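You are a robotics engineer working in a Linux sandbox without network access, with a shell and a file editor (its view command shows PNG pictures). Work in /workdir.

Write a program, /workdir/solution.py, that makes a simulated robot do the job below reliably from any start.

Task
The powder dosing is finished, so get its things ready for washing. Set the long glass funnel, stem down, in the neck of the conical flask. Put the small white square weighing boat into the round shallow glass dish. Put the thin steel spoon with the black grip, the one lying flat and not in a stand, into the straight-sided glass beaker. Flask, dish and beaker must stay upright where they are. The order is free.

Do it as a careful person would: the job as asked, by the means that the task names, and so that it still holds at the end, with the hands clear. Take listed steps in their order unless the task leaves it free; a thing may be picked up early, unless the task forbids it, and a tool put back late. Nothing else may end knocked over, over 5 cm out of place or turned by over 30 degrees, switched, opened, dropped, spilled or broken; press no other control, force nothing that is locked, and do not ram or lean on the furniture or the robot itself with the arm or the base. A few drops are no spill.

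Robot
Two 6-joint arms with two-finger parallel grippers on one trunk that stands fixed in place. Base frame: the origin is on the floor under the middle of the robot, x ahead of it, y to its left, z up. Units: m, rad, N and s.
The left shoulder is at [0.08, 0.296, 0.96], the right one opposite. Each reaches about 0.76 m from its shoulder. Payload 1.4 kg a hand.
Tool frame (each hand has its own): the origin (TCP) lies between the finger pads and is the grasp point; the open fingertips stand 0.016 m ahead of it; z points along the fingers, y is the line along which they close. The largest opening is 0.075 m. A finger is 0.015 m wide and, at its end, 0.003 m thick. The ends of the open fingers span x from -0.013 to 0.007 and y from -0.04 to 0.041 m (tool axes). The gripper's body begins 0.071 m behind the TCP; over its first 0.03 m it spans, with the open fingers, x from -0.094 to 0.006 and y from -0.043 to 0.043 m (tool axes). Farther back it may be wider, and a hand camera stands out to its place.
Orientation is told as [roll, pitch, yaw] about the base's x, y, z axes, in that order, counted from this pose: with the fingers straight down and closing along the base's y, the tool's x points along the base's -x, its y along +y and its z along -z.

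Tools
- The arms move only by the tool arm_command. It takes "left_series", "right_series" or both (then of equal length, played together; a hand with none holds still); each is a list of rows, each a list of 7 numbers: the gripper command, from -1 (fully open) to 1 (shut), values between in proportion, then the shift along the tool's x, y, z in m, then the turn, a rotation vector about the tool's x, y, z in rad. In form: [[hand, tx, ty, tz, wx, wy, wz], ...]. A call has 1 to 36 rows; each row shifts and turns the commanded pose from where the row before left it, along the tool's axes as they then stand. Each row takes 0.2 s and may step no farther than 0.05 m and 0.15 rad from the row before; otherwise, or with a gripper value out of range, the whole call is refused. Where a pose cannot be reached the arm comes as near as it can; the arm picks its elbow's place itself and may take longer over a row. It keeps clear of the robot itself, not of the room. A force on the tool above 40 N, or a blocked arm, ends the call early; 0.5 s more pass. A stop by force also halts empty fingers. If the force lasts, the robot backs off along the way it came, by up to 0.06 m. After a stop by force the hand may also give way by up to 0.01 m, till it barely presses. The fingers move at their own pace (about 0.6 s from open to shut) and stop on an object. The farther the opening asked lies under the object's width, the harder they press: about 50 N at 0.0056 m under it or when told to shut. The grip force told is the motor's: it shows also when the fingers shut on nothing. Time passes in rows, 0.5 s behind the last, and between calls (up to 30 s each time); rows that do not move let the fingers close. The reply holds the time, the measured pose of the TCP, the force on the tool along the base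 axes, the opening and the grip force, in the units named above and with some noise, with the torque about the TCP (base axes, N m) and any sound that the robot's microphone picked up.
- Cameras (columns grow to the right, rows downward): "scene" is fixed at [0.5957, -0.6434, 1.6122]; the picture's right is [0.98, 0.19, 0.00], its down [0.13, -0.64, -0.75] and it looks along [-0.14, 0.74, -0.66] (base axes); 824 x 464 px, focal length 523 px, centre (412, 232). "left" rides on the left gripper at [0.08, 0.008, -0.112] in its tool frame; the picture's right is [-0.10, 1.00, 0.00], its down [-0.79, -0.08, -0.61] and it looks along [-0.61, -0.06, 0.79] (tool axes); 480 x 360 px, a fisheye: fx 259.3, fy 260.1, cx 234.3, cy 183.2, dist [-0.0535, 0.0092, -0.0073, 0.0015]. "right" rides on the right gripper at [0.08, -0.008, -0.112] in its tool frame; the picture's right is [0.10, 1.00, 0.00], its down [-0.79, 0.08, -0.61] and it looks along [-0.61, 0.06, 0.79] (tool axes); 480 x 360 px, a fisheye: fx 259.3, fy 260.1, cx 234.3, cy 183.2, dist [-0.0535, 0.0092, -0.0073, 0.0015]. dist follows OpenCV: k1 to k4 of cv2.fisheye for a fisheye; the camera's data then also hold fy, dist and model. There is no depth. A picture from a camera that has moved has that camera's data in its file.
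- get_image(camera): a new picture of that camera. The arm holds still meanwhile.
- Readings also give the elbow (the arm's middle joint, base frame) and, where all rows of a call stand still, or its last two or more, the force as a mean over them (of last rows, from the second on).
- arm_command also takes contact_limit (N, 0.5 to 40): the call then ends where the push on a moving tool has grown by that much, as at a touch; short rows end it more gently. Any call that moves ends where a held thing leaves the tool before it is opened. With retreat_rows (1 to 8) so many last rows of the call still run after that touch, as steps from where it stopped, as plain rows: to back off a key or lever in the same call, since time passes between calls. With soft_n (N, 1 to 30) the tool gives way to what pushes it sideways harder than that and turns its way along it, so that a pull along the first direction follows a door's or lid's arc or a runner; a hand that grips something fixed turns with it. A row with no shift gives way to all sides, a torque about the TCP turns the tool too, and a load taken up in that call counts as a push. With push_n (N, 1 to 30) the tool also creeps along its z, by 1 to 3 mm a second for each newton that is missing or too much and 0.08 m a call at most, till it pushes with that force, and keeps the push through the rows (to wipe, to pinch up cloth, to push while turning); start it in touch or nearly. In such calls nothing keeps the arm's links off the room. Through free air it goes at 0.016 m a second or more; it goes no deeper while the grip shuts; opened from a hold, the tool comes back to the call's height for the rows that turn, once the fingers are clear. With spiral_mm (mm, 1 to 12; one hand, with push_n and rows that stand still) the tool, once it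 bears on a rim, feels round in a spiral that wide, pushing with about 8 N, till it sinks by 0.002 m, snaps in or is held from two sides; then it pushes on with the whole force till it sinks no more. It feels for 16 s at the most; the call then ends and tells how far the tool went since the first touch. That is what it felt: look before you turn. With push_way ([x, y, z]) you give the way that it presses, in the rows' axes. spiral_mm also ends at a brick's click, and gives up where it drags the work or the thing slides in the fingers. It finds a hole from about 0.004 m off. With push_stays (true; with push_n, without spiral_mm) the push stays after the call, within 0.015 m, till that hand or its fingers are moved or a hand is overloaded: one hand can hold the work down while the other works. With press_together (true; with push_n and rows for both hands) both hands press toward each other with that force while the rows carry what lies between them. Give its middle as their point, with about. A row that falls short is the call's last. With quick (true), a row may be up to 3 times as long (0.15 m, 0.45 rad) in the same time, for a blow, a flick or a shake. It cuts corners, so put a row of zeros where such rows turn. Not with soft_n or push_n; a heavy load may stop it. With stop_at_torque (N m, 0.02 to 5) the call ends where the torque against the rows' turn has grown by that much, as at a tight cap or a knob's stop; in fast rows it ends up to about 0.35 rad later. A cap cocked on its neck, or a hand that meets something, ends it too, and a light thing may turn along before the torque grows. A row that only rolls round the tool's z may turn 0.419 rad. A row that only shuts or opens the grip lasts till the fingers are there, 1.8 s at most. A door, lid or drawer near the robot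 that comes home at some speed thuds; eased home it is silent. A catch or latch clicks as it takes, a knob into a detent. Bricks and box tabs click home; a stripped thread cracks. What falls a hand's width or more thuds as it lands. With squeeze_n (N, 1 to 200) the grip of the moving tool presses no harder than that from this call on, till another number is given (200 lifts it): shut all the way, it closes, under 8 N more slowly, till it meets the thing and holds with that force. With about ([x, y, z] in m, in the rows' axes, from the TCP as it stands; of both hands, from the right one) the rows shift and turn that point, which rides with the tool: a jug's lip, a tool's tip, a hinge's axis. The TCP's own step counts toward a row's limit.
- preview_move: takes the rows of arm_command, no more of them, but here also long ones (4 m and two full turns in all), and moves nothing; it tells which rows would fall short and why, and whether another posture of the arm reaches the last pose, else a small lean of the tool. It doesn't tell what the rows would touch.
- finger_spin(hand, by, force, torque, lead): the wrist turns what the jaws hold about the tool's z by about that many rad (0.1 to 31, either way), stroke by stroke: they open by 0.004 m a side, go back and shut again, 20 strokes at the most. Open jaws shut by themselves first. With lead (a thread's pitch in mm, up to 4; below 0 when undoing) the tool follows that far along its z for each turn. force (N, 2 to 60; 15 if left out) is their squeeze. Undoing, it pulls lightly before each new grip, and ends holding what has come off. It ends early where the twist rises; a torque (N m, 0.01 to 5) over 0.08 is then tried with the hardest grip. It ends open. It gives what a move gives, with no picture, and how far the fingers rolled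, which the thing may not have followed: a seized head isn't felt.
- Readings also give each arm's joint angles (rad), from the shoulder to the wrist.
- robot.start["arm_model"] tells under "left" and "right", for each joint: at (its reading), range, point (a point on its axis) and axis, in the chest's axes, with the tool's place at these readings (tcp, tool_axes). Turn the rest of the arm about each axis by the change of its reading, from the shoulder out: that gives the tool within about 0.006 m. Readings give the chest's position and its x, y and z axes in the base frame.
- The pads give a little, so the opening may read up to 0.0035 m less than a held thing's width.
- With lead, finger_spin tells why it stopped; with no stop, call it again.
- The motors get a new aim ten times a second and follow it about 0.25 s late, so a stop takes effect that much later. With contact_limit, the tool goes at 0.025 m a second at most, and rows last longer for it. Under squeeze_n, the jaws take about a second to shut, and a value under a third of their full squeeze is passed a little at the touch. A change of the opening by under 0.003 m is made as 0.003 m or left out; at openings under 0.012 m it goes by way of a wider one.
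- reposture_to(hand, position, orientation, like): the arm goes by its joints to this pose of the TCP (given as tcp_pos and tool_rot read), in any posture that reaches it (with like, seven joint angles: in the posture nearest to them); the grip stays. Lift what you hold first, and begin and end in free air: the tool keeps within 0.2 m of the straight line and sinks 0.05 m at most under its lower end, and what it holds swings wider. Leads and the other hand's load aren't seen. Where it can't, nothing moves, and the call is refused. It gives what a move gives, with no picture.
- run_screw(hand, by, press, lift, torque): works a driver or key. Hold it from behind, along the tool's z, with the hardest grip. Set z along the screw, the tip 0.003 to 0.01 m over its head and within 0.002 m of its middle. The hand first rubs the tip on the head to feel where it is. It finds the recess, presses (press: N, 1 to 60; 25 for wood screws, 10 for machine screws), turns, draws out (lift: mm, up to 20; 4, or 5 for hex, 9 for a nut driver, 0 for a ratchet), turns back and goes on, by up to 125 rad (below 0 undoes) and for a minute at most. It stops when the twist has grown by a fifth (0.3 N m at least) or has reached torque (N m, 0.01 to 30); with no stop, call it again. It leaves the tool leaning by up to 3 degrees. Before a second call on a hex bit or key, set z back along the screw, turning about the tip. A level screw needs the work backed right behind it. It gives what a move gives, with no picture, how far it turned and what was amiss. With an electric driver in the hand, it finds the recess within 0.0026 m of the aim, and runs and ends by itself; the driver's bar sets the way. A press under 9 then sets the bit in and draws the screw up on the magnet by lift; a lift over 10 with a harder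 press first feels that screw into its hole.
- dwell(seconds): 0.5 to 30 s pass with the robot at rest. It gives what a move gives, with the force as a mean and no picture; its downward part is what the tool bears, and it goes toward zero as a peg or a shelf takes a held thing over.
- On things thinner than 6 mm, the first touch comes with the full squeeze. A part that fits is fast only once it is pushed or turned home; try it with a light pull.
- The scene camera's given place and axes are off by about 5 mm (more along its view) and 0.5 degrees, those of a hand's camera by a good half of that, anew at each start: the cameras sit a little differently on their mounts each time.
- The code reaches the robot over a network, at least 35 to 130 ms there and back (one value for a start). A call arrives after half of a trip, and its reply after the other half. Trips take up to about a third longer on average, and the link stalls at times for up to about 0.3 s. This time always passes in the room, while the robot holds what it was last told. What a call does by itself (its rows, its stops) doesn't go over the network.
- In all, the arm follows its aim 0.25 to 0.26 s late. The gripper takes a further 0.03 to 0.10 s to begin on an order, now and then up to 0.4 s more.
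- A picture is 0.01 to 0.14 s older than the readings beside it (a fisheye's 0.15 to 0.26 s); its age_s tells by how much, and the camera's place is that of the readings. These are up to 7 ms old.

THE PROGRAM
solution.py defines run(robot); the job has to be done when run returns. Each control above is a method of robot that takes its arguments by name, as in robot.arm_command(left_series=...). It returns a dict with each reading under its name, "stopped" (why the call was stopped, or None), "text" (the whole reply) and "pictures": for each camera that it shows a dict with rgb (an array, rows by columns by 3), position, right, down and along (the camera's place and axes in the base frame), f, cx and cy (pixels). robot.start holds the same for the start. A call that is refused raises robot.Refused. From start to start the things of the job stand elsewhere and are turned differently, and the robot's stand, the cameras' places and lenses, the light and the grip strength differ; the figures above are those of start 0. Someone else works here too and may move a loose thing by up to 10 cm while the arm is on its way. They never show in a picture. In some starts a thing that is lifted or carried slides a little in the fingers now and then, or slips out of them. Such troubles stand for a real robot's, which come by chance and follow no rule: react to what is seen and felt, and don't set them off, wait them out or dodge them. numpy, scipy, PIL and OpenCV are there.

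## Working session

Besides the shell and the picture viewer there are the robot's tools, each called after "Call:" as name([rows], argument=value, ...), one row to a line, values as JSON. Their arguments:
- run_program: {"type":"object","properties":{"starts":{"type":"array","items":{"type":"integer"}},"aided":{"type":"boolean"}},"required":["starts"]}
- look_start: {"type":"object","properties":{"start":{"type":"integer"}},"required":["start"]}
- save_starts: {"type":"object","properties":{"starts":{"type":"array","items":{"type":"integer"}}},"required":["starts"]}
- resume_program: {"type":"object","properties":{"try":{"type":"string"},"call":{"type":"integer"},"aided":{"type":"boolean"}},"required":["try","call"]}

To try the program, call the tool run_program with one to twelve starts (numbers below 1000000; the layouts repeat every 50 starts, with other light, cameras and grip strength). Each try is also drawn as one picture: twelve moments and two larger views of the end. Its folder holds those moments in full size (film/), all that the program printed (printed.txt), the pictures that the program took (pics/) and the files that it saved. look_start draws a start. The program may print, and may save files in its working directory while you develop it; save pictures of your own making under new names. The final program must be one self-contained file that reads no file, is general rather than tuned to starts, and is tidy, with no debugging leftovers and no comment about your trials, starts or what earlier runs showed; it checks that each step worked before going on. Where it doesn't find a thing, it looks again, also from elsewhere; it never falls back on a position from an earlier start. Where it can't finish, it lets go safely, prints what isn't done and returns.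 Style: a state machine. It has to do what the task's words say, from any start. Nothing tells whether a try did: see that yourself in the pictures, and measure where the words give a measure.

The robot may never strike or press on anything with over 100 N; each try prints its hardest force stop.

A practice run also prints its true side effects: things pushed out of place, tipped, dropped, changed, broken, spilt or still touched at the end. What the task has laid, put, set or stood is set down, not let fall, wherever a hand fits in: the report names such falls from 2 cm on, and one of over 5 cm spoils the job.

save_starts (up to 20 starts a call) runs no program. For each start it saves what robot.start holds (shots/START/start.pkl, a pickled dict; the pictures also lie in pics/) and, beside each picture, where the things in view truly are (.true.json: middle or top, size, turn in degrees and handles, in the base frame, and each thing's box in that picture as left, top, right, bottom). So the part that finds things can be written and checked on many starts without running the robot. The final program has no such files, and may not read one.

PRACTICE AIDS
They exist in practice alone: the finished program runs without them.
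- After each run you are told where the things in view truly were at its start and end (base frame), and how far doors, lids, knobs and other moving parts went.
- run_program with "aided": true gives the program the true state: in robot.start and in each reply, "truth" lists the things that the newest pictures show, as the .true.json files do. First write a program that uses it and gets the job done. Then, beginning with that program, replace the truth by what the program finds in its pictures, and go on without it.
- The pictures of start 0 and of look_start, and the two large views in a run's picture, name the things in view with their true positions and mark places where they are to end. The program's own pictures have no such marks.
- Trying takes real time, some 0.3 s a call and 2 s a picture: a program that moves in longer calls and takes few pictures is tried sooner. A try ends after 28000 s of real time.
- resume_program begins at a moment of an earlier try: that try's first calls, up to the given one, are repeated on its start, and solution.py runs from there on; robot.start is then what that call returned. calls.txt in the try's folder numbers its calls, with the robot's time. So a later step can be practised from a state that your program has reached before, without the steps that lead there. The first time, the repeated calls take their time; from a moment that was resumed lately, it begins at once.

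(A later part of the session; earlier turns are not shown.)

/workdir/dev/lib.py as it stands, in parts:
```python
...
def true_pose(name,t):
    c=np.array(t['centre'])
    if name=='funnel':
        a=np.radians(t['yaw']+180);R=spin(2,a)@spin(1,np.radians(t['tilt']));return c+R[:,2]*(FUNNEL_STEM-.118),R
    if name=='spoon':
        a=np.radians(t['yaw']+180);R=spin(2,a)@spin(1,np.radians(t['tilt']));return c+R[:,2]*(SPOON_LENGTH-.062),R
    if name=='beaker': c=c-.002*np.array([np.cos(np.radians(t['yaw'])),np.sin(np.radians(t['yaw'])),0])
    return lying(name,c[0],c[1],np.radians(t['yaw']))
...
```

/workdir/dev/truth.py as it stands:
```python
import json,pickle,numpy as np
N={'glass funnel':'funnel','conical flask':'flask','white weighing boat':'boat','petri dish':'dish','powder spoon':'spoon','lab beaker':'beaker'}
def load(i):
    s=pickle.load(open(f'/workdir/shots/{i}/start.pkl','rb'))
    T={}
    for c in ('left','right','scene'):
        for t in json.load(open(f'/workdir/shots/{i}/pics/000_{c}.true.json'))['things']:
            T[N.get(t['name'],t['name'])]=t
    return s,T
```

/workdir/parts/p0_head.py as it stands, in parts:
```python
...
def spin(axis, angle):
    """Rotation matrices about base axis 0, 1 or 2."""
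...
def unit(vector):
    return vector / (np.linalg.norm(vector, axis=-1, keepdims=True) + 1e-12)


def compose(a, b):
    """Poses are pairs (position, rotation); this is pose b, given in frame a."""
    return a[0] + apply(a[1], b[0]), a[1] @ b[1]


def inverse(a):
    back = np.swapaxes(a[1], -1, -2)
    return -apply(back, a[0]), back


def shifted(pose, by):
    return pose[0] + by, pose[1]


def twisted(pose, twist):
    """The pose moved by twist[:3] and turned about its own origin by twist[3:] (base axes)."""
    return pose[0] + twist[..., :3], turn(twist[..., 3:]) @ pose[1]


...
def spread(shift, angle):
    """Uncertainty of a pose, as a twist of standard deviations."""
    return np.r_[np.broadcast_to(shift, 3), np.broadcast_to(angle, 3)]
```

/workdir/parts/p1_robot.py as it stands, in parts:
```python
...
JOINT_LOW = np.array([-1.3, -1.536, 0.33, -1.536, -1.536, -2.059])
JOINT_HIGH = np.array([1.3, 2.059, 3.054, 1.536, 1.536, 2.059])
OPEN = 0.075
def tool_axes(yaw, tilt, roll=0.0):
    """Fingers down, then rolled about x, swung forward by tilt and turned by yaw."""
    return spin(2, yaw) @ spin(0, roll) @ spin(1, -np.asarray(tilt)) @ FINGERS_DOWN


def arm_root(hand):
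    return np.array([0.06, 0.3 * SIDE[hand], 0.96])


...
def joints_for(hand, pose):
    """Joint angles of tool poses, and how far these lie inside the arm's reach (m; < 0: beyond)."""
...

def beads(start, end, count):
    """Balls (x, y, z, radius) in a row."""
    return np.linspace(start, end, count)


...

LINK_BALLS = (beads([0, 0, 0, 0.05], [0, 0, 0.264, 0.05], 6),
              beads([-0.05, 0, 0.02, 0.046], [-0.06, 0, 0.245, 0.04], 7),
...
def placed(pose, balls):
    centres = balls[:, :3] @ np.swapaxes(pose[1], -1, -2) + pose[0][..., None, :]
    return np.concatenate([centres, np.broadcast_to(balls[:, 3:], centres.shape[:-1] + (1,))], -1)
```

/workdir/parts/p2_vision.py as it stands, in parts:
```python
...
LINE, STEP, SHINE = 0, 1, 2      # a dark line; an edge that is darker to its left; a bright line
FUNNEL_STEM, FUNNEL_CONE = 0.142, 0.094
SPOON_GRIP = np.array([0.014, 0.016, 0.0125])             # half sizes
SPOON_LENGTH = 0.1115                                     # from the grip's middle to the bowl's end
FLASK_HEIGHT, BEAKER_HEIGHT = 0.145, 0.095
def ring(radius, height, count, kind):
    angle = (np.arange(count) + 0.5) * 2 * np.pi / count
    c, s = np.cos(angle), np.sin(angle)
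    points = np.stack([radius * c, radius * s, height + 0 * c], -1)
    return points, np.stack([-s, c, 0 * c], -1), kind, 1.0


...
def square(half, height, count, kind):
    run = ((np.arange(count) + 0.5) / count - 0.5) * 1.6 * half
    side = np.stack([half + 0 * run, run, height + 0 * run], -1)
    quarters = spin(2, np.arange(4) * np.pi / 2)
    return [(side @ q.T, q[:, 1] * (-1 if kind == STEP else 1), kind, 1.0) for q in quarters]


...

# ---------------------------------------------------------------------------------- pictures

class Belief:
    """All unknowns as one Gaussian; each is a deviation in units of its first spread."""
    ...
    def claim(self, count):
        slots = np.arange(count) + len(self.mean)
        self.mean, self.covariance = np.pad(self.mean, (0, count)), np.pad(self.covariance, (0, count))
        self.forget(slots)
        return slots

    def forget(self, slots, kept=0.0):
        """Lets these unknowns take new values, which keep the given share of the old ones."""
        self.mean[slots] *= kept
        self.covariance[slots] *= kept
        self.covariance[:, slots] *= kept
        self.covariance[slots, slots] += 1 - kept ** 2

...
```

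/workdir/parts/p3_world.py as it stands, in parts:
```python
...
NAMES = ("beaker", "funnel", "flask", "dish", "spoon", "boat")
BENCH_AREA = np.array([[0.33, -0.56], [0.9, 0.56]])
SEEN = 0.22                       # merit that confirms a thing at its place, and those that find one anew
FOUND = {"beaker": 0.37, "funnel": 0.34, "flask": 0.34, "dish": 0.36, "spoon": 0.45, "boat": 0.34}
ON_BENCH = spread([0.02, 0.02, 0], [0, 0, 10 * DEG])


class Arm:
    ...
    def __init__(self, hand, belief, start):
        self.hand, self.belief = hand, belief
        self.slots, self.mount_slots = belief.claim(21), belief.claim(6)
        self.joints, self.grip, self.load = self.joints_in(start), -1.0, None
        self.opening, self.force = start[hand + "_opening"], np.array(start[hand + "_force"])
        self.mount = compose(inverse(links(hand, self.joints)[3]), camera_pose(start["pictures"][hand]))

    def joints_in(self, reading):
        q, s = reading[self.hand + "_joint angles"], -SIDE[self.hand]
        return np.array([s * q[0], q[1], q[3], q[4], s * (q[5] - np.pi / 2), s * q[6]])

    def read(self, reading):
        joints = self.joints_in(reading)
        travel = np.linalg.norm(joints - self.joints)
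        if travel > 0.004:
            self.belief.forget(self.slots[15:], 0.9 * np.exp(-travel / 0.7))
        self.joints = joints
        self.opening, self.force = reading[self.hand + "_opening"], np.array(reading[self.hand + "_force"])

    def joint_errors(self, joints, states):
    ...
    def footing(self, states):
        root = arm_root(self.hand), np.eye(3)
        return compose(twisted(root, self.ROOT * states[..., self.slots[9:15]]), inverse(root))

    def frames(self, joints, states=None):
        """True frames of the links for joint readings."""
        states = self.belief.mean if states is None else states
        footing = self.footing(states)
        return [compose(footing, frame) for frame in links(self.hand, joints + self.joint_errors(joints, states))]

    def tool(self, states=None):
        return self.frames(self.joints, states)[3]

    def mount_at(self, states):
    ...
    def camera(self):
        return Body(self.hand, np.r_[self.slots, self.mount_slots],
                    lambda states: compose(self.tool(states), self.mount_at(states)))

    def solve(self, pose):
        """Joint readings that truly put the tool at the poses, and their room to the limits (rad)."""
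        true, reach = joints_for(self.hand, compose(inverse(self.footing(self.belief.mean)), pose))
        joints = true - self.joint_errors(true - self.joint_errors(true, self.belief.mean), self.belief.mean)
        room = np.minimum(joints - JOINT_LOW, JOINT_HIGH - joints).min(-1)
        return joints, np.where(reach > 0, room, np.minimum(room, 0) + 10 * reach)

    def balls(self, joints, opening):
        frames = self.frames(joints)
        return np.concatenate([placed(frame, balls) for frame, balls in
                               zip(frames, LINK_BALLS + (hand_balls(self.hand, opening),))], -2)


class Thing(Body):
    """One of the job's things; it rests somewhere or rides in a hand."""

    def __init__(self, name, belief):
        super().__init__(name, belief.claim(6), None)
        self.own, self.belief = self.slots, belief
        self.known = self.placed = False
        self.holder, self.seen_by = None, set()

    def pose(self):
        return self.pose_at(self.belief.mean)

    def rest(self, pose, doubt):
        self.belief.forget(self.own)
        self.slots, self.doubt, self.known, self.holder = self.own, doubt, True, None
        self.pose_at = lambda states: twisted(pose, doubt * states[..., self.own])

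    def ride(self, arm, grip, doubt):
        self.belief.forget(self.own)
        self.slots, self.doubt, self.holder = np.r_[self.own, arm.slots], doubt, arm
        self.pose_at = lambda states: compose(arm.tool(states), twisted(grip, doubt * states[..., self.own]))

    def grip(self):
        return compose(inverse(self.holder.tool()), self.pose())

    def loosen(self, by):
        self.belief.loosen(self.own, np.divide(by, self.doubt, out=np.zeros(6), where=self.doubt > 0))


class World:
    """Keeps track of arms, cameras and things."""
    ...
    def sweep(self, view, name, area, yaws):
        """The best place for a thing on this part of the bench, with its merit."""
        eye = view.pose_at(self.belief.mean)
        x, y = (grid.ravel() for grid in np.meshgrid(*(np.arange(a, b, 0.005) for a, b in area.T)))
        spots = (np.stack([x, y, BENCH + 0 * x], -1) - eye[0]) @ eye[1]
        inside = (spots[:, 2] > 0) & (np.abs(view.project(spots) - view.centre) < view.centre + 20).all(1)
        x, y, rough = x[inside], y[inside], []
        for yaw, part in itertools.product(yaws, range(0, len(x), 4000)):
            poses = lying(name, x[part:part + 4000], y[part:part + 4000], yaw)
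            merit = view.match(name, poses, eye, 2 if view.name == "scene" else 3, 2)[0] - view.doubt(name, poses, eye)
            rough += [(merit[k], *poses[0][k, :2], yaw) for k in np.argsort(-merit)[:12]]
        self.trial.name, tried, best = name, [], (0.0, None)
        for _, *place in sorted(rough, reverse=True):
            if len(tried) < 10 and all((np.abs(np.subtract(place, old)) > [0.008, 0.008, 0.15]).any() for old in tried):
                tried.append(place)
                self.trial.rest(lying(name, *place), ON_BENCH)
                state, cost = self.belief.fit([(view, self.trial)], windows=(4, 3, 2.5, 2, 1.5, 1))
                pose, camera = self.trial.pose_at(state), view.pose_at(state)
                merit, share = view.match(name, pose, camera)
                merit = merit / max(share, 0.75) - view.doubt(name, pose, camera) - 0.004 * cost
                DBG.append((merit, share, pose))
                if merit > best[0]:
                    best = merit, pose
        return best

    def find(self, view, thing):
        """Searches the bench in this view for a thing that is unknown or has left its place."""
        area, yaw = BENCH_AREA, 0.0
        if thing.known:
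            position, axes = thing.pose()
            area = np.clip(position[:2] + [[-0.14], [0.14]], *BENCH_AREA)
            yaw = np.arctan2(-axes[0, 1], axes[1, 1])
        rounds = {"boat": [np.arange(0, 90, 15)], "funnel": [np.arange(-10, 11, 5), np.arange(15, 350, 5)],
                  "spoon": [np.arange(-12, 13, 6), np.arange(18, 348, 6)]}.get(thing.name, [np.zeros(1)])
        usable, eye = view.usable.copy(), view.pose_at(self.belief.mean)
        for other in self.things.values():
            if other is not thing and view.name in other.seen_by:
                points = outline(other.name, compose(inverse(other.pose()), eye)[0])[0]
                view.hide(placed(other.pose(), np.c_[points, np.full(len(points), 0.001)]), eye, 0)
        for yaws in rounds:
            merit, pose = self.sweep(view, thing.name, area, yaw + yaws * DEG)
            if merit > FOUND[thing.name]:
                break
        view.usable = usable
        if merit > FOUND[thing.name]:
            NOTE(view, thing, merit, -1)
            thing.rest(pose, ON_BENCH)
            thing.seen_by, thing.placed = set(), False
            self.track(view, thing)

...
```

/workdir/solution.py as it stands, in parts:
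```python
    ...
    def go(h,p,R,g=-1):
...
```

View /workdir/dev/z8.png

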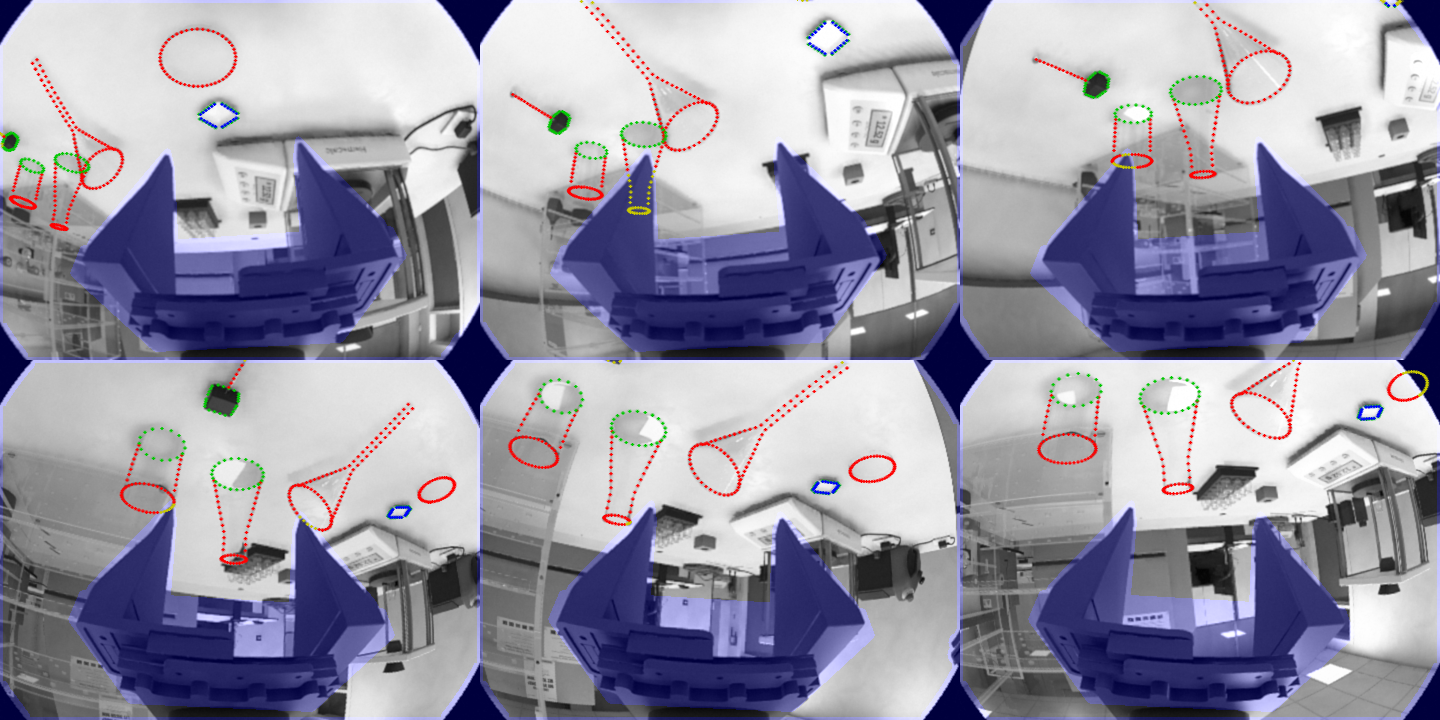

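```bash
cd /workdir; python - <<'E'
s=open('parts/p3_world.py').read()
a=s.index('    def solve(self');b=s.index('    def balls(self')
s=s[:a]+'''    def solve(self, pose):
        """Joint readings that truly put the tool at the poses, and the room left to the arm's limits (m)."""
        true, reach = joints_for(self.hand, compose(inverse(self.footing(self.belief.mean)), pose))
        joints = true - self.joint_errors(true - self.joint_errors(true, self.belief.mean), self.belief.mean)
        return joints, np.minimum(joint_room(joints), reach - 0.002)

'''+s[b:]
s=s.replace('''    def tool(self, states=None):
        return self.frames(self.joints, states)[3]
''','''    def pose_at(self, states):
        return self.frames(self.joints, states)[3]

    def pose(self):
        return self.pose_at(self.belief.mean)
''').replace('self.tool(states)','self.pose_at(states)')
s=s.replace("self.joints, self.grip, self.load = self.joints_in(start), -1.0, None","self.joints, self.grip = self.joints_in(start), -1.0")
a=s.index('class Thing(');b=s.index('    def loosen(self, by)')
s=s[:a]+'''class Thing(Body):
    """One of the job's things; it rests on the bench, or has a holder: a hand or a vessel."""

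    def __init__(self, name, belief):
        super().__init__(name, belief.claim(6), None)
        self.own, self.belief = self.slots, belief
        self.known, self.holder, self.doubt, self.seen_by = False, None, None, set()

    def pose(self):
        return self.pose_at(self.belief.mean)

    def rest(self, pose):
        doubt = spread([0.02, 0.02, 0], [0, 0, 10 * DEG * (self.name in VESSEL)])
        self.belief.forget(self.own)
        self.slots, self.doubt, self.known, self.holder, self.seen_by = self.own, doubt, True, None, set()
        self.pose_at = lambda states: twisted(pose, doubt * states[..., self.own])

    def attach(self, holder, seat, doubt):
        self.belief.forget(self.own)
        self.slots, self.doubt, self.holder, self.seen_by = np.r_[self.own, holder.slots], doubt, holder, set()
        self.pose_at = lambda states: compose(holder.pose_at(states), twisted(seat, doubt * states[..., self.own]))

    def seat(self):
        return compose(inverse(self.holder.pose()), self.pose())

'''+s[b:]
s=s.replace('''ON_BENCH = spread([0.02, 0.02, 0], [0, 0, 10 * DEG])
''','').replace(', ON_BENCH)',')').replace('''            thing.seen_by, thing.placed = set(), False
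''','')
s=s.replace('''BENCH_AREA =''','''VESSEL = {"boat": "dish", "spoon": "beaker", "funnel": "flask"}
BENCH_AREA =''',1)
s=s.replace('''            position, axes = thing.pose()
            area = np.clip(position[:2] + [[-0.14], [0.14]], *BENCH_AREA)
            yaw = np.arctan2(-axes[0, 1], axes[1, 1])
''','''            area = np.clip(thing.pose()[0][:2] + [[-0.14], [0.14]], *BENCH_AREA)
            yaw = yaw_of(thing.pose())
''')
open('parts/p3_world.py','w').write(s)
s=open('parts/p2_vision.py').read()
s=s.replace('''

# ---------------------------------------------------------------------------------- pictures''','''

def yaw_of(pose):
    return np.arctan2(-pose[1][0, 1], pose[1][1, 1])


# ---------------------------------------------------------------------------------- pictures''')
open('parts/p2_vision.py','w').write(s)
s=open('parts/p1_robot.py').read()
s=s.replace('''def beads(''','''def joint_room(joints):
    """How far the joints are from their limits, as a length at the hand."""
    return 0.15 * np.minimum(joints - JOINT_LOW, JOINT_HIGH - joints).min(-1)


def beads(''')
open('parts/p1_robot.py','w').write(s)
E
cat > parts/p4_plan.py <<'E'
# ---------------------------------------------------------------------------------- planning

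PROFILES = {                                  # shells about each thing's z: radius + 1j * height
    "beaker": np.array([0.036, 0.036 + 0.095j]),
    "flask": np.array([0.042, 0.042 + 0.01j, 0.0165 + 0.107j, 0.0175 + 0.145j]),
    "dish": np.array([0.044, 0.044 + 0.014j]),
    "funnel": np.array([0.004 - 0.142j, 0.004, 0.045 + 0.094j, 0.094j]),
    "spoon": np.array([0.006 - 0.112j, 0.003 - 0.014j, 0.02 - 0.013j, 0.02 + 0.013j, 0.013j]),
    "boat": np.array([0.03, 0.03 + 0.01j, 0.01j])}
LOAD_BALLS = {
    "funnel": np.vstack([beads([0, 0, -0.138, 0.004], [0, 0, 0, 0.005], 11),
                         beads([0, 0, 0.02, 0.013], [0, 0, 0.065, 0.03], 3),
                         np.c_[ring(0.037, 0.087, 10, LINE)[0], np.full(10, 0.009)]]),
    "spoon": np.vstack([beads([0, 0, -0.106, 0.006], [0, 0, -0.025, 0.004], 7), [[0, 0, 0, 0.016]]]),
    "boat": np.c_[ring(0.024, 0.005, 8, LINE)[0], np.full(8, 0.005)]}
WIDTH = {"boat": 0.046, "spoon": 0.032, "funnel": 0.008}          # where each is gripped
WIDE = {"boat": 0.07, "spoon": 0.058, "funnel": 0.036}            # opening on the way to it
LOOSE = {"boat": 0.054, "spoon": 0.05, "funnel": 0.044}           # and after letting go
FINGERTIP = np.array([0.006, 0, 0.018])
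STEM_GRIP = 0.014                                                 # below the funnel's cone
ENOUGH, PLENTY = 0.002, 0.02                                      # margins of reach and clearance


class Trouble(Exception):
    """A step could not be done, or did not work."""


def pick_one(poses, index):
    return poses[0][index], poses[1][index]


def grid(*ranges):
    return [values.ravel() for values in np.meshgrid(*ranges)]


def grips(name):
    """Ways to take a thing: tool poses in its frame, and what each costs over the best way."""
    if name == "boat":
        side, tilt = grid(np.arange(4) * 90, np.arange(20, 51, 5))
        axes = tool_axes(side * DEG, tilt * DEG)
        return (0.002 * UP - axes @ FINGERTIP, axes), 1e-4 * np.abs(tilt - 30)
    if name == "spoon":
        tilt = np.arange(0, 41, 5)
        axes = spin(1, (90 - tilt) * DEG)
        return ([SPOON_GRIP[0] - 0.004, 0, 0] - axes @ FINGERTIP, axes), 1e-4 * np.abs(tilt - 15)
    roll, tilt = grid(np.arange(-45, 46, 15), np.arange(5, 31, 5))
    axes = spin(2, roll * DEG) @ spin(1, (90 - tilt) * DEG)
    return (-STEM_GRIP * UP - axes @ [-0.002, 0, 0.003], axes), 1e-4 * (np.abs(tilt - 15) + 0.7 * np.abs(roll))


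def above(grasp):
    """The pose from which the hand looks at a thing and goes down to it."""
    return shifted(grasp, 0.035 * UP - 0.025 * grasp[1][..., 2])


def lowering(name, grip, vessel, heading, lean, depth):
    """Tool poses that hold a thing over (depth 0) or down in (depth 1) its vessel.

    The fingers point along heading, and the thing's top leans that way by lean."""
    heading, lean, depth = np.broadcast_arrays(heading, lean, depth)
    if name == "funnel":
        lean = lean * (1 - 0.8 * depth)
        deepest = FUNNEL_STEM - STEM_GRIP - 0.013
        along = FUNNEL_STEM + 0.022 - depth * (deepest + 0.012)       # from the middle of the neck to the cone
        pivot = vessel + (FLASK_HEIGHT - 0.01) * UP
    elif name == "spoon":
        along = SPOON_LENGTH + 0 * depth
        pivot = (vessel - 0.045 * np.sin(lean)[..., None] * spin(2, heading)[..., 0]
                 + (0.008 + (1 - depth[..., None]) * (BEAKER_HEIGHT + 0.012)) * UP)
    else:
        along, pivot = 0 * depth, vessel + (0.004 + 0.04 * (1 - depth[..., None])) * UP
    axes = spin(2, heading) @ spin(1, lean) @ spin(2, -np.arctan2(grip[1][1, 2], grip[1][0, 2]))
    return compose((pivot + along[..., None] * axes[..., 2], axes), grip)


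def withdrawn(name, pose):
    """Where the hand goes when it has let go."""
    back, up = {"boat": (0.02, 0.045), "spoon": (0.06, 0.02), "funnel": (0.07, 0.015)}[name]
    way = pose[1][..., 2] if name == "boat" else unit(pose[1][..., 2] * [1, 1, 0])
    return shifted(pose, up * UP - back * way)


class Planner:
    """Finds poses and paths that the arms reach and that touch nothing."""

    def __init__(self, world):
        self.world = world

    def other(self, arm):
        return next(other for other in self.world.arms.values() if other is not arm)

    def load_of(self, arm):
        return next(((thing.name, thing.seat()) for thing in self.world.things.values() if thing.holder is arm), None)

    def clearance(self, arm, joints, opening, load=None, work=(), others=None):
        """The least gap at each posture. The fingers and the load may come near the things named in work."""
        balls, tool = arm.balls(joints, opening), arm.frames(joints)[3]
        leeway = 0.014 * bool(work) * (np.linalg.norm(balls[..., :3] - tool[0][..., None, :], axis=-1) < 0.055)
        own = balls.shape[-2]
        if load:
            balls = np.concatenate([balls, placed(compose(tool, load[1]), LOAD_BALLS[load[0]])], -2)
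        points = balls[..., :3]
        gaps = points[..., 2] - BENCH + bool(work) * (np.arange(balls.shape[-2]) >= own)
        free_to = np.full(gaps.shape, 0.585)          # the bench is taken to be free only up to the job's things
        for thing in self.world.things.values():
            if not thing.known or isinstance(thing.holder, Arm):
                continue
            position, axes = thing.pose()
            profile = PROFILES[thing.name]
            far = max((position[0] + axes[0, 2] * profile.imag + profile.real * np.hypot(*axes[0, :2]))) + 0.025
            free_to = np.maximum(free_to, far - 1.2 * np.maximum(np.abs(points[..., 1] - position[1]) - 0.05, 0))
            if work[:1] == (thing.name,):
                continue
            count = own if thing.name in work else None
            local = (points[..., :count, :] - position) @ axes
            flat = (np.hypot(local[..., 0], local[..., 1]) + 1j * local[..., 2])[..., None] - profile[:-1]
            steps = np.diff(profile)
            apart = np.abs(flat - np.clip((flat / steps).real, 0, 1) * steps).min(-1)
            gaps[..., :count] = np.minimum(gaps[..., :count], apart)
        gaps[..., :own] += leeway
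        gaps = np.minimum(gaps, free_to - points[..., 0] + 0.01)
        if others is None:
            others = self.other(arm).balls(self.other(arm).joints, OPEN)
        flat = points.reshape(-1, 3)
        for ball in others[(np.abs(others[:, :3] - np.clip(others[:, :3], flat.min(0), flat.max(0))) < 0.1).all(1)]:
            gaps = np.minimum(gaps, np.linalg.norm(points - ball[:3], axis=-1) - ball[3] - 0.015)
        return (gaps - balls[..., 3]).min(-1)

    def margin(self, arm, poses, opening, load=None, work=(), others=None):
        """The lesser of reach and clearance at each tool pose, up to PLENTY."""
        joints, room = arm.solve(poses)
        room = np.array(np.minimum(room, PLENTY))
        near = room > -0.005
        if near.any():
            room[near] = np.minimum(room[near], self.clearance(arm, joints[near], opening, load, work, others))
        return room

    def placing(self, arm, name, grip, others=None):
        """The best way to put a thing, held so, into its vessel: worth, margin, heading and lean."""
        vessel = self.world.things[VESSEL[name]].pose()[0]
        straight = np.arctan2(*(vessel - arm_root(arm.hand))[1::-1])
        leans, best_lean = {"boat": ([0], 0), "spoon": ([8, 14, 20], 20), "funnel": ([0, -5, -10], 0)}[name]
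        swing, lean = grid(np.arange(-60, 61, 10), leans)
        heading, work = straight + swing * DEG, (name, VESSEL[name])
        poses = lowering(name, grip, vessel, heading[:, None], lean[:, None] * DEG, np.array([0, 0.4, 0.8, 1]))
        margin = self.margin(arm, poses, WIDTH[name], (name, inverse(grip)), work, others).min(1)
        last = pick_one(poses, (slice(None), -1))
        for pose in (last, withdrawn(name, last)):
            margin = np.minimum(margin, self.margin(arm, pose, LOOSE[name], None, work, others))
        worth = margin - 4e-5 * np.abs(swing) - 3e-4 * np.abs(lean - best_lean)
        k = worth.argmax()
        return worth[k], margin[k], heading[k], lean[k] * DEG

    def taking(self, thing, arms):
        """The best hand and grip for taking a thing and putting it into its vessel: margin, arm, grip."""
        ways, costs = grips(thing.name)
        grasps, best, nobody = compose(thing.pose(), ways), (-np.inf, -np.inf, None, None), np.zeros((0, 4))
        for arm in arms:
            margins = np.minimum(*(self.margin(arm, poses, WIDE[thing.name], None, (thing.name,), nobody)
                                   for poses in (grasps, above(grasps))))
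            for k in np.argsort(costs - margins)[:10]:
                if margins[k] - costs[k] > best[0]:
                    worth, margin, _, _ = self.placing(arm, thing.name, pick_one(ways, k), nobody)
                    worth = min(margins[k], worth) + 0.1 * (margins[k] + worth - 2 * PLENTY) - costs[k]
                    if worth > best[0]:
                        best = worth, min(margins[k], margin), arm, pick_one(ways, k)
        return best[1:]

    def lookout(self, arm, point, others):
        """A pose from which this arm's camera sees a point from near by, or None."""
        straight = np.arctan2(*(point - arm_root(arm.hand))[1::-1])
        swing, tilt, distance = grid(np.arange(-45, 46, 15), (35, 45, 55, 65), (0.2, 0.25, 0.3, 0.36, 0.43))
        axes = tool_axes(straight + swing * DEG, tilt * DEG)
        eye = point - distance[:, None] * (axes @ [-0.35, 0, 0.94])
        poses = eye - axes @ arm.mount[0], axes
        sight = point + np.linspace(0.3, 1, 12)[:, None, None] * (eye - point)
        free = (np.linalg.norm(sight[..., None, :] - others[:, :3], axis=-1) - others[:, 3]).min((0, 2))
        margin = self.margin(arm, poses, OPEN, others=others + [0, 0, 0, 0.02])
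        worth = np.where(margin > 0.012, margin + 0.5 * np.minimum(free, 0.04) - 0.06 * distance, -1)
        return pick_one(poses, worth.argmax()) if worth.max() > -1 else None

    def route(self, arm, goal):
        """A smooth path of joint angles to the goal that keeps its distance from everything."""
        share = np.linspace(0, 1, 31)[:, None]
        line = arm.joints + share * (goal - arm.joints)
        bulges = np.hstack([6.75 * share * (1 - share) ** 2, 6.75 * share ** 2 * (1 - share)])
        load, opening = self.load_of(arm), arm.opening
        ends = self.clearance(arm, line[[0, -1]], opening, load)
        wanted = np.minimum(0.035, np.minimum(ends[0] + 0.15 * share[:, 0], ends[1] + 0.15 * (1 - share[:, 0])))
        least = np.minimum(0.006, np.minimum(ends[0] + 0.1 * share[:, 0], ends[1] + 0.1 * (1 - share[:, 0])) - 0.003)
        best = np.zeros((2, 6))
        for sigma in (0.0, 0.25, 0.2, 0.15, 0.1, 0.1, 0.06, 0.06, 0.3, 0.2, 0.1, 0.06):
            bends = best + sigma * self.world.rng.normal(size=(36 if sigma else 1, 2, 6)) * [0.6, 1, 1, 1, 0.5, 0.5]
            bends[0] = best
            paths = np.clip(line + bulges @ bends, np.minimum(JOINT_LOW + 0.03, line), np.maximum(JOINT_HIGH - 0.03, line))
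            gaps = self.clearance(arm, paths[:, 1::2], opening, load)
            lack = np.maximum(wanted[1::2] - gaps, 0)
            k = (lack.max(1) + lack.mean(1) + 0.004 * np.square(bends).sum((1, 2))).argmin()
            best, path = bends[k], paths[k]
            if lack[k].max() < 0.008:
                break
        if (self.clearance(arm, path, opening, load) < least).any():
            raise Trouble(f"no free path for the {arm.hand} arm")
        return path


E
cd dev; cat > t14.py <<'E'
import lib,sys
from lib import *
class R: pass
def desc(P,n,m,arm,g):
    w,m2,h,l=P.placing(arm,n,g,np.zeros((0,4)));z=g[1][:,2]
    t=np.degrees(np.arcsin(z[2])) if n!='boat' else np.degrees(np.arccos(-z[2]))
    return f"{n[:3]} {arm.hand[0]} m{m*1000:.0f}/{m2*1000:.0f} t{t:.0f} r{np.degrees(np.arctan2(z[1],z[0])):.0f} h{np.degrees(h):.0f} l{np.degrees(l):.0f}"
for i in range(int(sys.argv[1]),40,2):
    R.start,T=load(i);t0=time.time();W=World(R);P=Planner(W);o=[]
    for n,t in W.things.items(): t.rest(true_pose(n,T[n]))
    alt=P.taking(W.things['funnel'],W.arms.values())[0]
    for n in VESSEL:
        t=W.things[n];m,arm,g=P.taking(t,W.arms.values());o.append(desc(P,n,m,arm,g))
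        w,m2,h,l=P.placing(arm,n,g,np.zeros((0,4)));v=W.things[VESSEL[n]]
        t.attach(v,compose(inverse(v.pose()),compose(lowering(n,g,v.pose()[0],h,l*1.4,1),inverse(g))),spread(.001,.01))
    print(i,' | '.join(o),'first %.0f'%(alt*1000),round(time.time()-t0),flush=True)
E
export OMP_NUM_THREADS=1; python t14.py 0 > a0.txt 2>&1 & python t14.py 1 > a1.txt 2>&1; wait; sort -n a0.txt a1.txt
```

```text
0 boa l m-0/-0 t30 r0 h-3 l0 | spo r m-12/-12 t30 r0 h5 l20 | fun l m-0/-0 t20 r0 h-26 l0 first -0 1
1 boa l m-0/-0 t30 r180 h-5 l0 | spo r m-0/-0 t20 r0 h24 l20 | fun l m-0/-0 t15 r0 h-26 l0 first -0 1
2 boa l m-0/-0 t30 r180 h-0 l0 | spo r m-0/-0 t15 r0 h3 l20 | fun l m-0/-0 t15 r0 h-25 l0 first -0 1
3 boa l m-0/-0 t40 r180 h-12 l0 | spo r m-0/-0 t15 r0 h17 l20 | fun l m-0/-0 t15 r0 h-40 l0 first -0 1
4 boa l m-0/-0 t30 r-90 h-8 l0 | spo r m-12/-12 t30 r0 h7 l20 | fun l m-0/-0 t20 r0 h-34 l0 first -0 1
5 boa l m-0/-0 t30 r-90 h-15 l0 | spo r m-0/-0 t25 r0 h-1 l20 | fun r m-0/-0 t30 r0 h18 l0 first -0 1
6 boa l m-0/-0 t30 r180 h-14 l0 | spo r m-0/-0 t15 r0 h-0 l20 | fun l m-0/-0 t15 r0 h-33 l0 first -0 1
7 boa l m-0/-0 t30 r-90 h-8 l0 | spo r m-0/-0 t15 r0 h15 l20 | fun l m-0/-0 t15 r0 h-22 l0 first -0 1
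8 boa l m-0/-0 t35 r180 h-6 l0 | spo r m-0/-0 t15 r0 h11 l20 | fun l m-0/-0 t15 r0 h-32 l0 first -0 1
9 boa l m-0/-0 t30 r-90 h-31 l0 | spo r m-0/-0 t20 r0 h-6 l20 | fun r m-0/-0 t15 r0 h17 l0 first -0 1
10 boa l m-0/-0 t40 r180 h-17 l0 | spo r m-0/-0 t15 r0 h17 l20 | fun l m-0/-0 t20 r0 h-26 l0 first -0 1
11 boa l m-0/-0 t30 r90 h-24 l0 | spo r m-0/-0 t20 r0 h-11 l20 | fun r m-0/-0 t20 r0 h11 l-5 first -0 0
12 boa l m-0/-0 t30 r180 h-11 l0 | spo r m-0/-0 t20 r0 h-0 l20 | fun l m-0/-0 t20 r0 h-25 l0 first -0 1
13 boa l m-45/-45 t40 r180 h-14 l0 | spo r m-0/-0 t25 r0 h-4 l20 | fun r m-0/-0 t20 r15 h8 l0 first -0 1
14 boa l m-0/-0 t30 r-90 h-0 l0 | spo r m-0/-0 t20 r0 h5 l20 | fun l m-0/-0 t15 r0 h-26 l0 first -0 1
15 boa l m-0/-0 t30 r90 h-34 l0 | spo r m-2/-0 t25 r0 h-7 l20 | fun r m-0/-0 t20 r0 h9 l0 first -0 0
16 boa l m-0/-0 t30 r-90 h-18 l0 | spo r m-0/-0 t25 r0 h8 l20 | fun l m-0/-0 t15 r0 h-33 l0 first -0 1
17 boa l m-0/-0 t35 r-90 h-24 l0 | spo r m-10/-0 t25 r0 h-4 l20 | fun l m-0/-0 t30 r0 h-37 l0 first -0 1
18 boa l m-0/-0 t30 r90 h6 l0 | spo r m-0/-0 t20 r0 h8 l20 | fun l m-0/-0 t15 r0 h-27 l0 first -0 1
19 boa l m-0/-0 t30 r180 h-23 l0 | spo r m-0/-0 t15 r0 h-10 l20 | fun r m-0/-0 t15 r0 h19 l0 first -0 1
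20 boa l m-0/-0 t30 r90 h-0 l0 | spo r m-12/-12 t30 r0 h12 l20 | fun l m-0/-0 t20 r0 h-17 l0 first -0 0
21 boa l m-0/-0 t30 r90 h-4 l0 | spo r m-0/-0 t25 r0 h2 l20 | fun l m-0/-0 t30 r0 h-35 l0 first -0 1
22 boa l m-0/-0 t30 r180 h-29 l0 | spo r m-1/-0 t20 r0 h2 l20 | fun l m-0/-0 t20 r0 h-31 l0 first -0 1
23 boa l m-0/-0 t30 r90 h-15 l0 | spo r m-0/-0 t15 r0 h4 l20 | fun l m-0/-0 t15 r0 h-37 l0 first -0 1
24 boa l m-0/-0 t30 r180 h2 l0 | spo r m-0/-0 t25 r0 h1 l20 | fun r m-0/-0 t25 r15 h22 l0 first -0 1
25 boa l m-0/-0 t30 r180 h-9 l0 | spo r m-12/-12 t30 r0 h12 l20 | fun l m-0/-0 t20 r0 h-26 l0 first -0 1
26 boa l m-0/-0 t35 r0 h-7 l0 | spo r m-12/-12 t30 r0 h6 l20 | fun l m-0/-0 t20 r0 h-31 l0 first -0 1
27 boa l m-0/-0 t30 r180 h-14 l0 | spo r m-3/-0 t15 r0 h9 l20 | fun r m-0/-0 t30 r0 h23 l0 first -0 1
28 boa l m-0/-0 t30 r180 h-16 l0 | spo r m-0/-0 t25 r0 h-2 l20 | fun r m-1/-1 t30 r0 h17 l0 first -1 0
29 boa l m-0/-0 t35 r0 h-2 l0 | spo r m-0/-0 t25 r0 h11 l20 | fun l m-0/-0 t15 r0 h-35 l0 first -0 1
30 boa l m-0/-0 t35 r-90 h-12 l0 | spo r m-0/-0 t15 r0 h-2 l20 | fun l m-0/-0 t15 r0 h-38 l0 first -0 1
31 boa l m-0/-0 t30 r-90 h-8 l0 | spo r m-12/-12 t30 r0 h15 l20 | fun l m-0/-0 t20 r0 h-32 l0 first -0 0
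32 boa l m-0/-0 t35 r180 h-8 l0 | spo r m-0/-0 t20 r0 h13 l20 | fun l m-0/-0 t15 r0 h-21 l0 first -0 1
33 boa l m-0/-0 t40 r180 h-29 l0 | spo r m-0/-0 t15 r0 h-2 l20 | fun r m-0/-0 t20 r0 h19 l0 first -0 1
34 boa l m-0/-0 t30 r-90 h-28 l0 | spo r m-0/-0 t15 r0 h-8 l20 | fun r m-0/-0 t15 r0 h4 l0 first -0 1
35 boa l m-0/-0 t30 r-90 h-9 l0 | spo r m-0/-0 t15 r0 h10 l20 | fun l m-0/-0 t15 r0 h-37 l0 first -0 1
36 boa l m-0/-0 t40 r-90 h-17 l0 | spo r m-0/-0 t25 r0 h-3 l20 | fun l m-0/-0 t30 r0 h-36 l0 first -0 1
37 boa l m-0/-0 t35 r-90 h-19 l0 | spo r m-0/-0 t20 r0 h13 l20 | fun l m-0/-0 t20 r0 h-28 l0 first -0 1
38 boa l m-0/-0 t30 r90 h-27 l0 | spo r m-0/-0 t15 r0 h-6 l20 | fun r m-0/-0 t15 r0 h14 l0 first -0 1
39 boa l m-0/-0 t30 r180 h-10 l0 | spo r m-0/-0 t15 r0 h4 l20 | fun l m-0/-0 t15 r0 h-24 l0 first -0 1
```

```bash
cd /workdir; sed -i 's/LINK_BALLS = (beads(\[0, 0, 0, 0.05\], \[0, 0, 0.264, 0.05\], 6)/LINK_BALLS = (beads([0, 0, 0.08, 0.05], [0, 0, 0.264, 0.05], 5)/' parts/p1_robot.py; cd dev;export OMP_NUM_THREADS=1; python t14.py 0 > a0.txt 2>&1 & python t14.py 1 > a1.txt 2>&1; wait; sort -n a0.txt a1.txt
```

```text
0 boa l m20/20 t30 r0 h-3 l0 | spo r m-12/-12 t30 r0 h5 l20 | fun l m14/14 t15 r-15 h-26 l0 first 14 0
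1 boa l m20/20 t35 r180 h-5 l0 | spo r m-0/11 t20 r0 h24 l20 | fun l m14/14 t15 r-15 h-26 l0 first 14 1
2 boa l m20/20 t30 r180 h-0 l0 | spo r m11/11 t20 r0 h3 l20 | fun l m15/15 t10 r-15 h-25 l0 first 15 1
3 boa l m20/20 t40 r-90 h-12 l0 | spo r m7/11 t20 r0 h17 l20 | fun l m15/15 t10 r-15 h-40 l0 first 15 0
4 boa l m20/20 t30 r-90 h-8 l0 | spo r m-12/-12 t30 r0 h7 l20 | fun l m14/14 t15 r-15 h-34 l-5 first 14 1
5 boa l m20/20 t35 r-90 h-15 l0 | spo r m-0/-0 t25 r0 h-1 l20 | fun r m14/14 t15 r30 h18 l0 first 14 0
6 boa l m20/20 t35 r180 h-14 l0 | spo r m11/11 t20 r0 h-0 l20 | fun l m15/15 t10 r-15 h-33 l0 first 15 1
7 boa l m20/20 t30 r0 h-8 l0 | spo r m11/11 t20 r0 h15 l20 | fun l m14/14 t15 r-15 h-22 l0 first 14 1
8 boa l m18/20 t45 r180 h-6 l0 | spo r m11/11 t20 r0 h11 l20 | fun l m15/15 t10 r-15 h-32 l0 first 15 1
9 boa l m20/20 t35 r-90 h-31 l0 | spo r m2/11 t20 r0 h-6 l20 | fun r m15/15 t10 r15 h17 l0 first 15 1
10 boa l m20/20 t45 r180 h-17 l0 | spo r m11/11 t20 r0 h17 l20 | fun l m14/14 t15 r-15 h-26 l0 first 14 1
11 boa l m20/20 t30 r90 h-24 l0 | spo r m6/11 t20 r0 h-11 l20 | fun r m14/14 t15 r15 h11 l-10 first 14 0
12 boa l m20/20 t40 r180 h-11 l0 | spo r m11/11 t20 r0 h-0 l20 | fun l m14/14 t15 r-15 h-25 l0 first 14 1
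13 boa l m-23/-23 t45 r90 h-14 l0 | spo r m-0/-0 t25 r0 h-4 l20 | fun r m14/14 t15 r30 h8 l0 first 14 1
14 boa l m20/20 t30 r0 h-0 l0 | spo r m8/11 t20 r0 h5 l20 | fun l m14/14 t15 r0 h-26 l-5 first 14 1
15 boa l m20/20 t30 r90 h-34 l0 | spo r m-2/-0 t25 r0 h-7 l20 | fun r m14/14 t15 r15 h9 l0 first 14 0
16 boa l m20/20 t40 r-90 h-18 l0 | spo r m-1/11 t20 r0 h8 l20 | fun l m15/15 t10 r-15 h-33 l0 first 15 1
17 boa l m20/20 t45 r-90 h-24 l0 | spo r m-10/-0 t25 r0 h-4 l20 | fun l m14/14 t15 r-30 h-37 l0 first 14 0
18 boa l m20/20 t30 r0 h6 l0 | spo r m8/11 t20 r0 h8 l20 | fun l m14/14 t15 r0 h-27 l0 first 14 1
19 boa l m20/20 t40 r180 h-23 l0 | spo r m16/20 t15 r0 h-10 l20 | fun r m15/15 t10 r15 h19 l0 first 15 1
20 boa l m20/20 t35 r0 h-0 l0 | spo r m-12/-12 t30 r0 h12 l20 | fun l m14/14 t15 r-15 h-17 l0 first 14 0
21 boa l m20/20 t30 r90 h-4 l0 | spo r m-0/-0 t25 r0 h2 l20 | fun r m14/14 t15 r30 h18 l0 first 14 1
22 boa l m20/20 t40 r180 h-29 l0 | spo r m-1/11 t20 r0 h2 l20 | fun r m14/14 t15 r15 h19 l0 first 14 1
23 boa l m20/20 t35 r90 h-15 l0 | spo r m11/11 t20 r0 h4 l20 | fun l m15/15 t10 r-15 h-37 l0 first 15 1
24 boa l m20/20 t35 r180 h2 l0 | spo r m-0/-0 t25 r0 h1 l20 | fun r m13/13 t20 r30 h22 l-5 first 13 1
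25 boa l m20/20 t35 r180 h-9 l0 | spo r m-12/-12 t30 r0 h12 l20 | fun l m14/14 t15 r-15 h-26 l0 first 14 0
26 boa l m20/20 t40 r0 h-7 l0 | spo r m-12/-12 t30 r0 h6 l20 | fun l m14/14 t15 r-15 h-31 l0 first 14 0
27 boa l m20/20 t40 r180 h-14 l0 | spo r m-3/20 t15 r0 h9 l20 | fun l m15/15 t10 r-15 h-25 l-10 first 15 0
28 boa l m20/20 t30 r-90 h-16 l0 | spo r m-0/-0 t25 r0 h-2 l20 | fun r m14/14 t15 r30 h17 l-10 first 14 0
29 boa l m20/20 t45 r-90 h-2 l0 | spo r m-0/-0 t25 r0 h11 l20 | fun l m15/15 t10 r-15 h-35 l0 first 15 1
30 boa l m20/20 t35 r180 h-12 l0 | spo r m11/11 t20 r0 h-2 l20 | fun l m15/15 t10 r-15 h-38 l0 first 15 1
31 boa l m20/20 t30 r-90 h-8 l0 | spo r m-12/-12 t30 r0 h15 l20 | fun l m14/14 t15 r-15 h-32 l0 first 14 0
32 boa l m20/20 t45 r180 h-8 l0 | spo r m5/11 t20 r0 h13 l20 | fun l m14/14 t15 r0 h-21 l0 first 14 1
33 boa l m11/16 t50 r180 h-29 l0 | spo r m15/20 t15 r0 h-2 l20 | fun r m14/14 t15 r15 h19 l0 first 14 1
34 boa l m20/20 t30 r0 h-28 l0 | spo r m9/11 t20 r0 h-8 l20 | fun r m15/15 t10 r15 h4 l0 first 15 0
35 boa l m20/20 t30 r0 h-9 l0 | spo r m11/11 t20 r0 h10 l20 | fun l m15/15 t10 r-15 h-37 l0 first 15 0
36 boa l m20/20 t45 r-90 h-17 l0 | spo r m-0/-0 t25 r0 h-3 l20 | fun l m14/14 t15 r-30 h-36 l0 first 14 0
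37 boa l m20/20 t45 r-90 h-19 l0 | spo r m5/11 t20 r0 h13 l20 | fun l m14/14 t15 r-15 h-28 l0 first 14 1
38 boa l m20/20 t30 r90 h-27 l0 | spo r m20/20 t15 r0 h-6 l20 | fun r m15/15 t10 r15 h14 l0 first 15 1
39 boa l m20/20 t30 r180 h-10 l0 | spo r m11/11 t20 r0 h4 l20 | fun l m15/15 t10 r-15 h-24 l0 first 15 1
```

```bash
cd /workdir; python - <<'E'
s=open('parts/p4_plan.py').read()
a=s.index('def lowering(');b=s.index('def withdrawn(')
s=s[:a]+'''def lowering(name, grip, vessel, way, depth):
    """Tool poses that hold a thing over (depth 0) or down in (depth 1) its vessel.

    way holds the fingers' heading, how far the thing's top leans that way, and how much the
    last pose is eased (0 to 1) for an arm that is short of room."""
    heading, lean, ease, depth = np.broadcast_arrays(*np.moveaxis(way, -1, 0), depth)
    if name == "funnel":                                              # it turns about the middle of the neck
        lean = lean * (1 - 0.8 * depth)
        ahead, height = 0 * depth, FLASK_HEIGHT - 0.01 + 0 * depth
        along = (1 - depth) * (FUNNEL_STEM + 0.022) + depth * (STEM_GRIP + 0.023)
    elif name == "spoon":                                             # the grip has to end inside the rim
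        ahead, along = -depth * (0.005 + 0.05 * np.sin(lean)), SPOON_LENGTH + 0 * depth
        height = (1 - depth) * (BEAKER_HEIGHT + 0.02) + depth * (0.007 + 0.009 * ease)
    else:
        ahead, along, height = -0.006 * ease, 0 * depth, 0.004 - 0.02 * np.sin(lean) + 0.04 * (1 - depth)
    facing = spin(2, heading)
    axes = facing @ spin(1, lean) @ spin(2, -np.arctan2(grip[1][1, 2], grip[1][0, 2]))
    position = vessel + ahead[..., None] * facing[..., 0] + height[..., None] * UP + along[..., None] * axes[..., 2]
    return compose((position, axes), grip)


'''+s[b:]
s=s.replace("return ([SPOON_GRIP[0] - 0.004, 0, 0] - axes @ FINGERTIP, axes), 1e-4 * np.abs(tilt - 15)","tips = np.outer(tilt, 0.0003 * UP) + [SPOON_GRIP[0] - 0.004, 0, 0]\n        return (tips - axes @ FINGERTIP, axes), 1e-4 * np.abs(tilt - 15)")
s=s.replace("tilt = np.arange(0, 41, 5)","tilt = np.arange(0, 37, 2)")
s=s.replace("np.arange(20, 51, 5))","np.arange(20, 53, 4))")
a=s.index('    def placing(');b=s.index('    def lookout(')
s=s[:a]+'''    def placing(self, arm, name, grip, others=None):
        """The best way to put a thing, held so, into its vessel: worth, margin and way."""
        vessel = self.world.things[VESSEL[name]].pose()[0]
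        straight = np.arctan2(*(vessel - arm_root(arm.hand))[1::-1])
        leans = np.array({"boat": [0, -5], "spoon": [16, 19, 22], "funnel": [0, -5, -10]}[name])
        swing, lean, ease = grid(np.arange(-60, 61, 10), leans, [0] if name == "funnel" else [0, 0.5, 1])
        ways, work = np.stack([straight + swing * DEG, lean * DEG, ease], -1), (name, VESSEL[name])
        last = lowering(name, grip, vessel, ways, 1)
        margin = np.minimum(*(self.margin(arm, pose, LOOSE[name], None, work, others)
                              for pose in (last, withdrawn(name, last))))
        cost = 4e-5 * np.abs(swing) + 4e-4 * np.abs(lean - leans[0]) + 0.005 * ease
        worth, best = margin - cost, np.argsort(cost - margin)[:20]
        poses = lowering(name, grip, vessel, ways[best, None], np.array([0, 0.4, 0.8, 1]))
        margin = np.minimum(margin[best], self.margin(arm, poses, WIDTH[name], (name, inverse(grip)), work, others).min(1))
        k = (margin - cost[best]).argmax()
        return margin[k] - cost[best[k]], margin[k], ways[best[k]]

    def taking(self, thing, arms):
        """The best hand and grip for taking a thing and putting it into its vessel: margin, arm, grip."""
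        ways, costs = grips(thing.name)
        grasps, best, nobody = compose(thing.pose(), ways), (-np.inf, -np.inf, None, None), np.zeros((0, 4))
        for arm in arms:
            margins = np.minimum(*(self.margin(arm, poses, WIDE[thing.name], None, (thing.name,), nobody)
                                   for poses in (grasps, above(grasps))))
            for k in np.argsort(costs - margins):
                if margins[k] - costs[k] > max(best[0], -0.02):
                    worth, margin, _ = self.placing(arm, thing.name, pick_one(ways, k), nobody)
                    worth = min(margins[k], worth) + 0.1 * (margins[k] + worth - 2 * PLENTY) - costs[k]
                    if worth > best[0]:
                        best = worth, min(margins[k], margin), arm, pick_one(ways, k)
        return best[1:]

'''+s[b:]
s=s.replace("worth, best = margin - cost, np.argsort(cost - margin)[:20]","best = np.argsort(cost - margin)[:20]")
open('parts/p4_plan.py','w').write(s)
s=open('dev/t14.py').read()
s=s.replace("w,m2,h,l=P.placing(arm,n,g,np.zeros((0,4)));z","w,m2,(h,l,e)=P.placing(arm,n,g,np.zeros((0,4)));z").replace('''l{np.degrees(l):.0f}"''','''l{np.degrees(l):.0f} e{e:.1f}"''').replace("w,m2,h,l=P.placing","w,m2,way=P.placing").replace("h,l*1.4,1","way*[1,1.2,0],1")
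open('dev/t14.py','w').write(s)
E
cd dev;export OMP_NUM_THREADS=1; python t14.py 0 > a0.txt 2>&1 & python t14.py 1 > a1.txt 2>&1; wait; sort -n a0.txt a1.txt | cut -d'|' -f1,2 | awk '{split($4,a,"[m/]");split($13,b,"[m/]"); if (a[2]<15||b[2]<9) print}'; awk '{print $NF}' a0.txt | xargs
```

```text
0 boa l m20/20 t32 r0 h-3 l0 e0.0 | spo r m7/7 t30 r0 h5 l22 e1.0 
1 boa l m20/20 t36 r180 h-5 l0 e0.0 | spo r m4/15 t26 r0 h24 l22 e1.0 
3 boa l m20/20 t40 r-90 h-12 l0 e0.0 | spo r m6/19 t18 r0 h17 l19 e0.0 
4 boa l m20/20 t32 r-90 h-8 l0 e0.0 | spo r m7/7 t30 r0 h7 l22 e1.0 
9 boa l m20/20 t36 r-90 h-31 l0 e0.0 | spo r m2/19 t22 r0 h-6 l22 e0.5 
13 boa l m10/10 t48 r180 h-14 l-5 e0.0 | spo r m9/20 t24 r0 h16 l22 e1.0 
15 boa l m20/20 t32 r90 h-34 l0 e0.0 | spo r m-2/7 t30 r0 h-7 l22 e1.0 
16 boa l m20/20 t40 r-90 h-18 l0 e0.0 | spo r m2/11 t28 r0 h8 l22 e1.0 
17 boa l m20/20 t44 r-90 h-24 l0 e0.0 | spo r m-6/4 t32 r0 h-4 l22 e1.0 
20 boa l m20/20 t36 r0 h-0 l0 e0.0 | spo r m7/7 t30 r0 h12 l22 e1.0 
22 boa l m20/20 t40 r180 h-29 l0 e0.0 | spo r m2/11 t28 r0 h2 l22 e1.0 
24 boa l m20/20 t36 r180 h2 l0 e0.0 | spo r m6/15 t26 r0 h-19 l22 e1.0 
25 boa l m20/20 t36 r180 h-9 l0 e0.0 | spo r m7/7 t30 r0 h12 l22 e1.0 
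26 boa l m20/20 t40 r0 h-7 l0 e0.0 | spo r m7/7 t30 r0 h6 l22 e1.0 
27 boa l m20/20 t40 r180 h-14 l0 e0.0 | spo r m-1/20 t16 r0 h9 l19 e0.0 
29 boa l m18/20 t44 r-90 h-2 l0 e0.0 | spo r m5/11 t28 r0 h11 l22 e1.0 
31 boa l m20/20 t32 r-90 h-8 l0 e0.0 | spo r m7/7 t30 r0 h15 l22 e1.0 
32 boa l m20/20 t44 r180 h-8 l0 e0.0 | spo r m5/19 t22 r0 h43 l22 e0.5 
33 boa l m11/20 t48 r180 h-29 l0 e0.0 | spo r m20/20 t18 r0 h-2 l22 e0.0 
1 1 1 1 1 1 1 1 1 1 1 1 1 1 1 1 1 1 1 1
```

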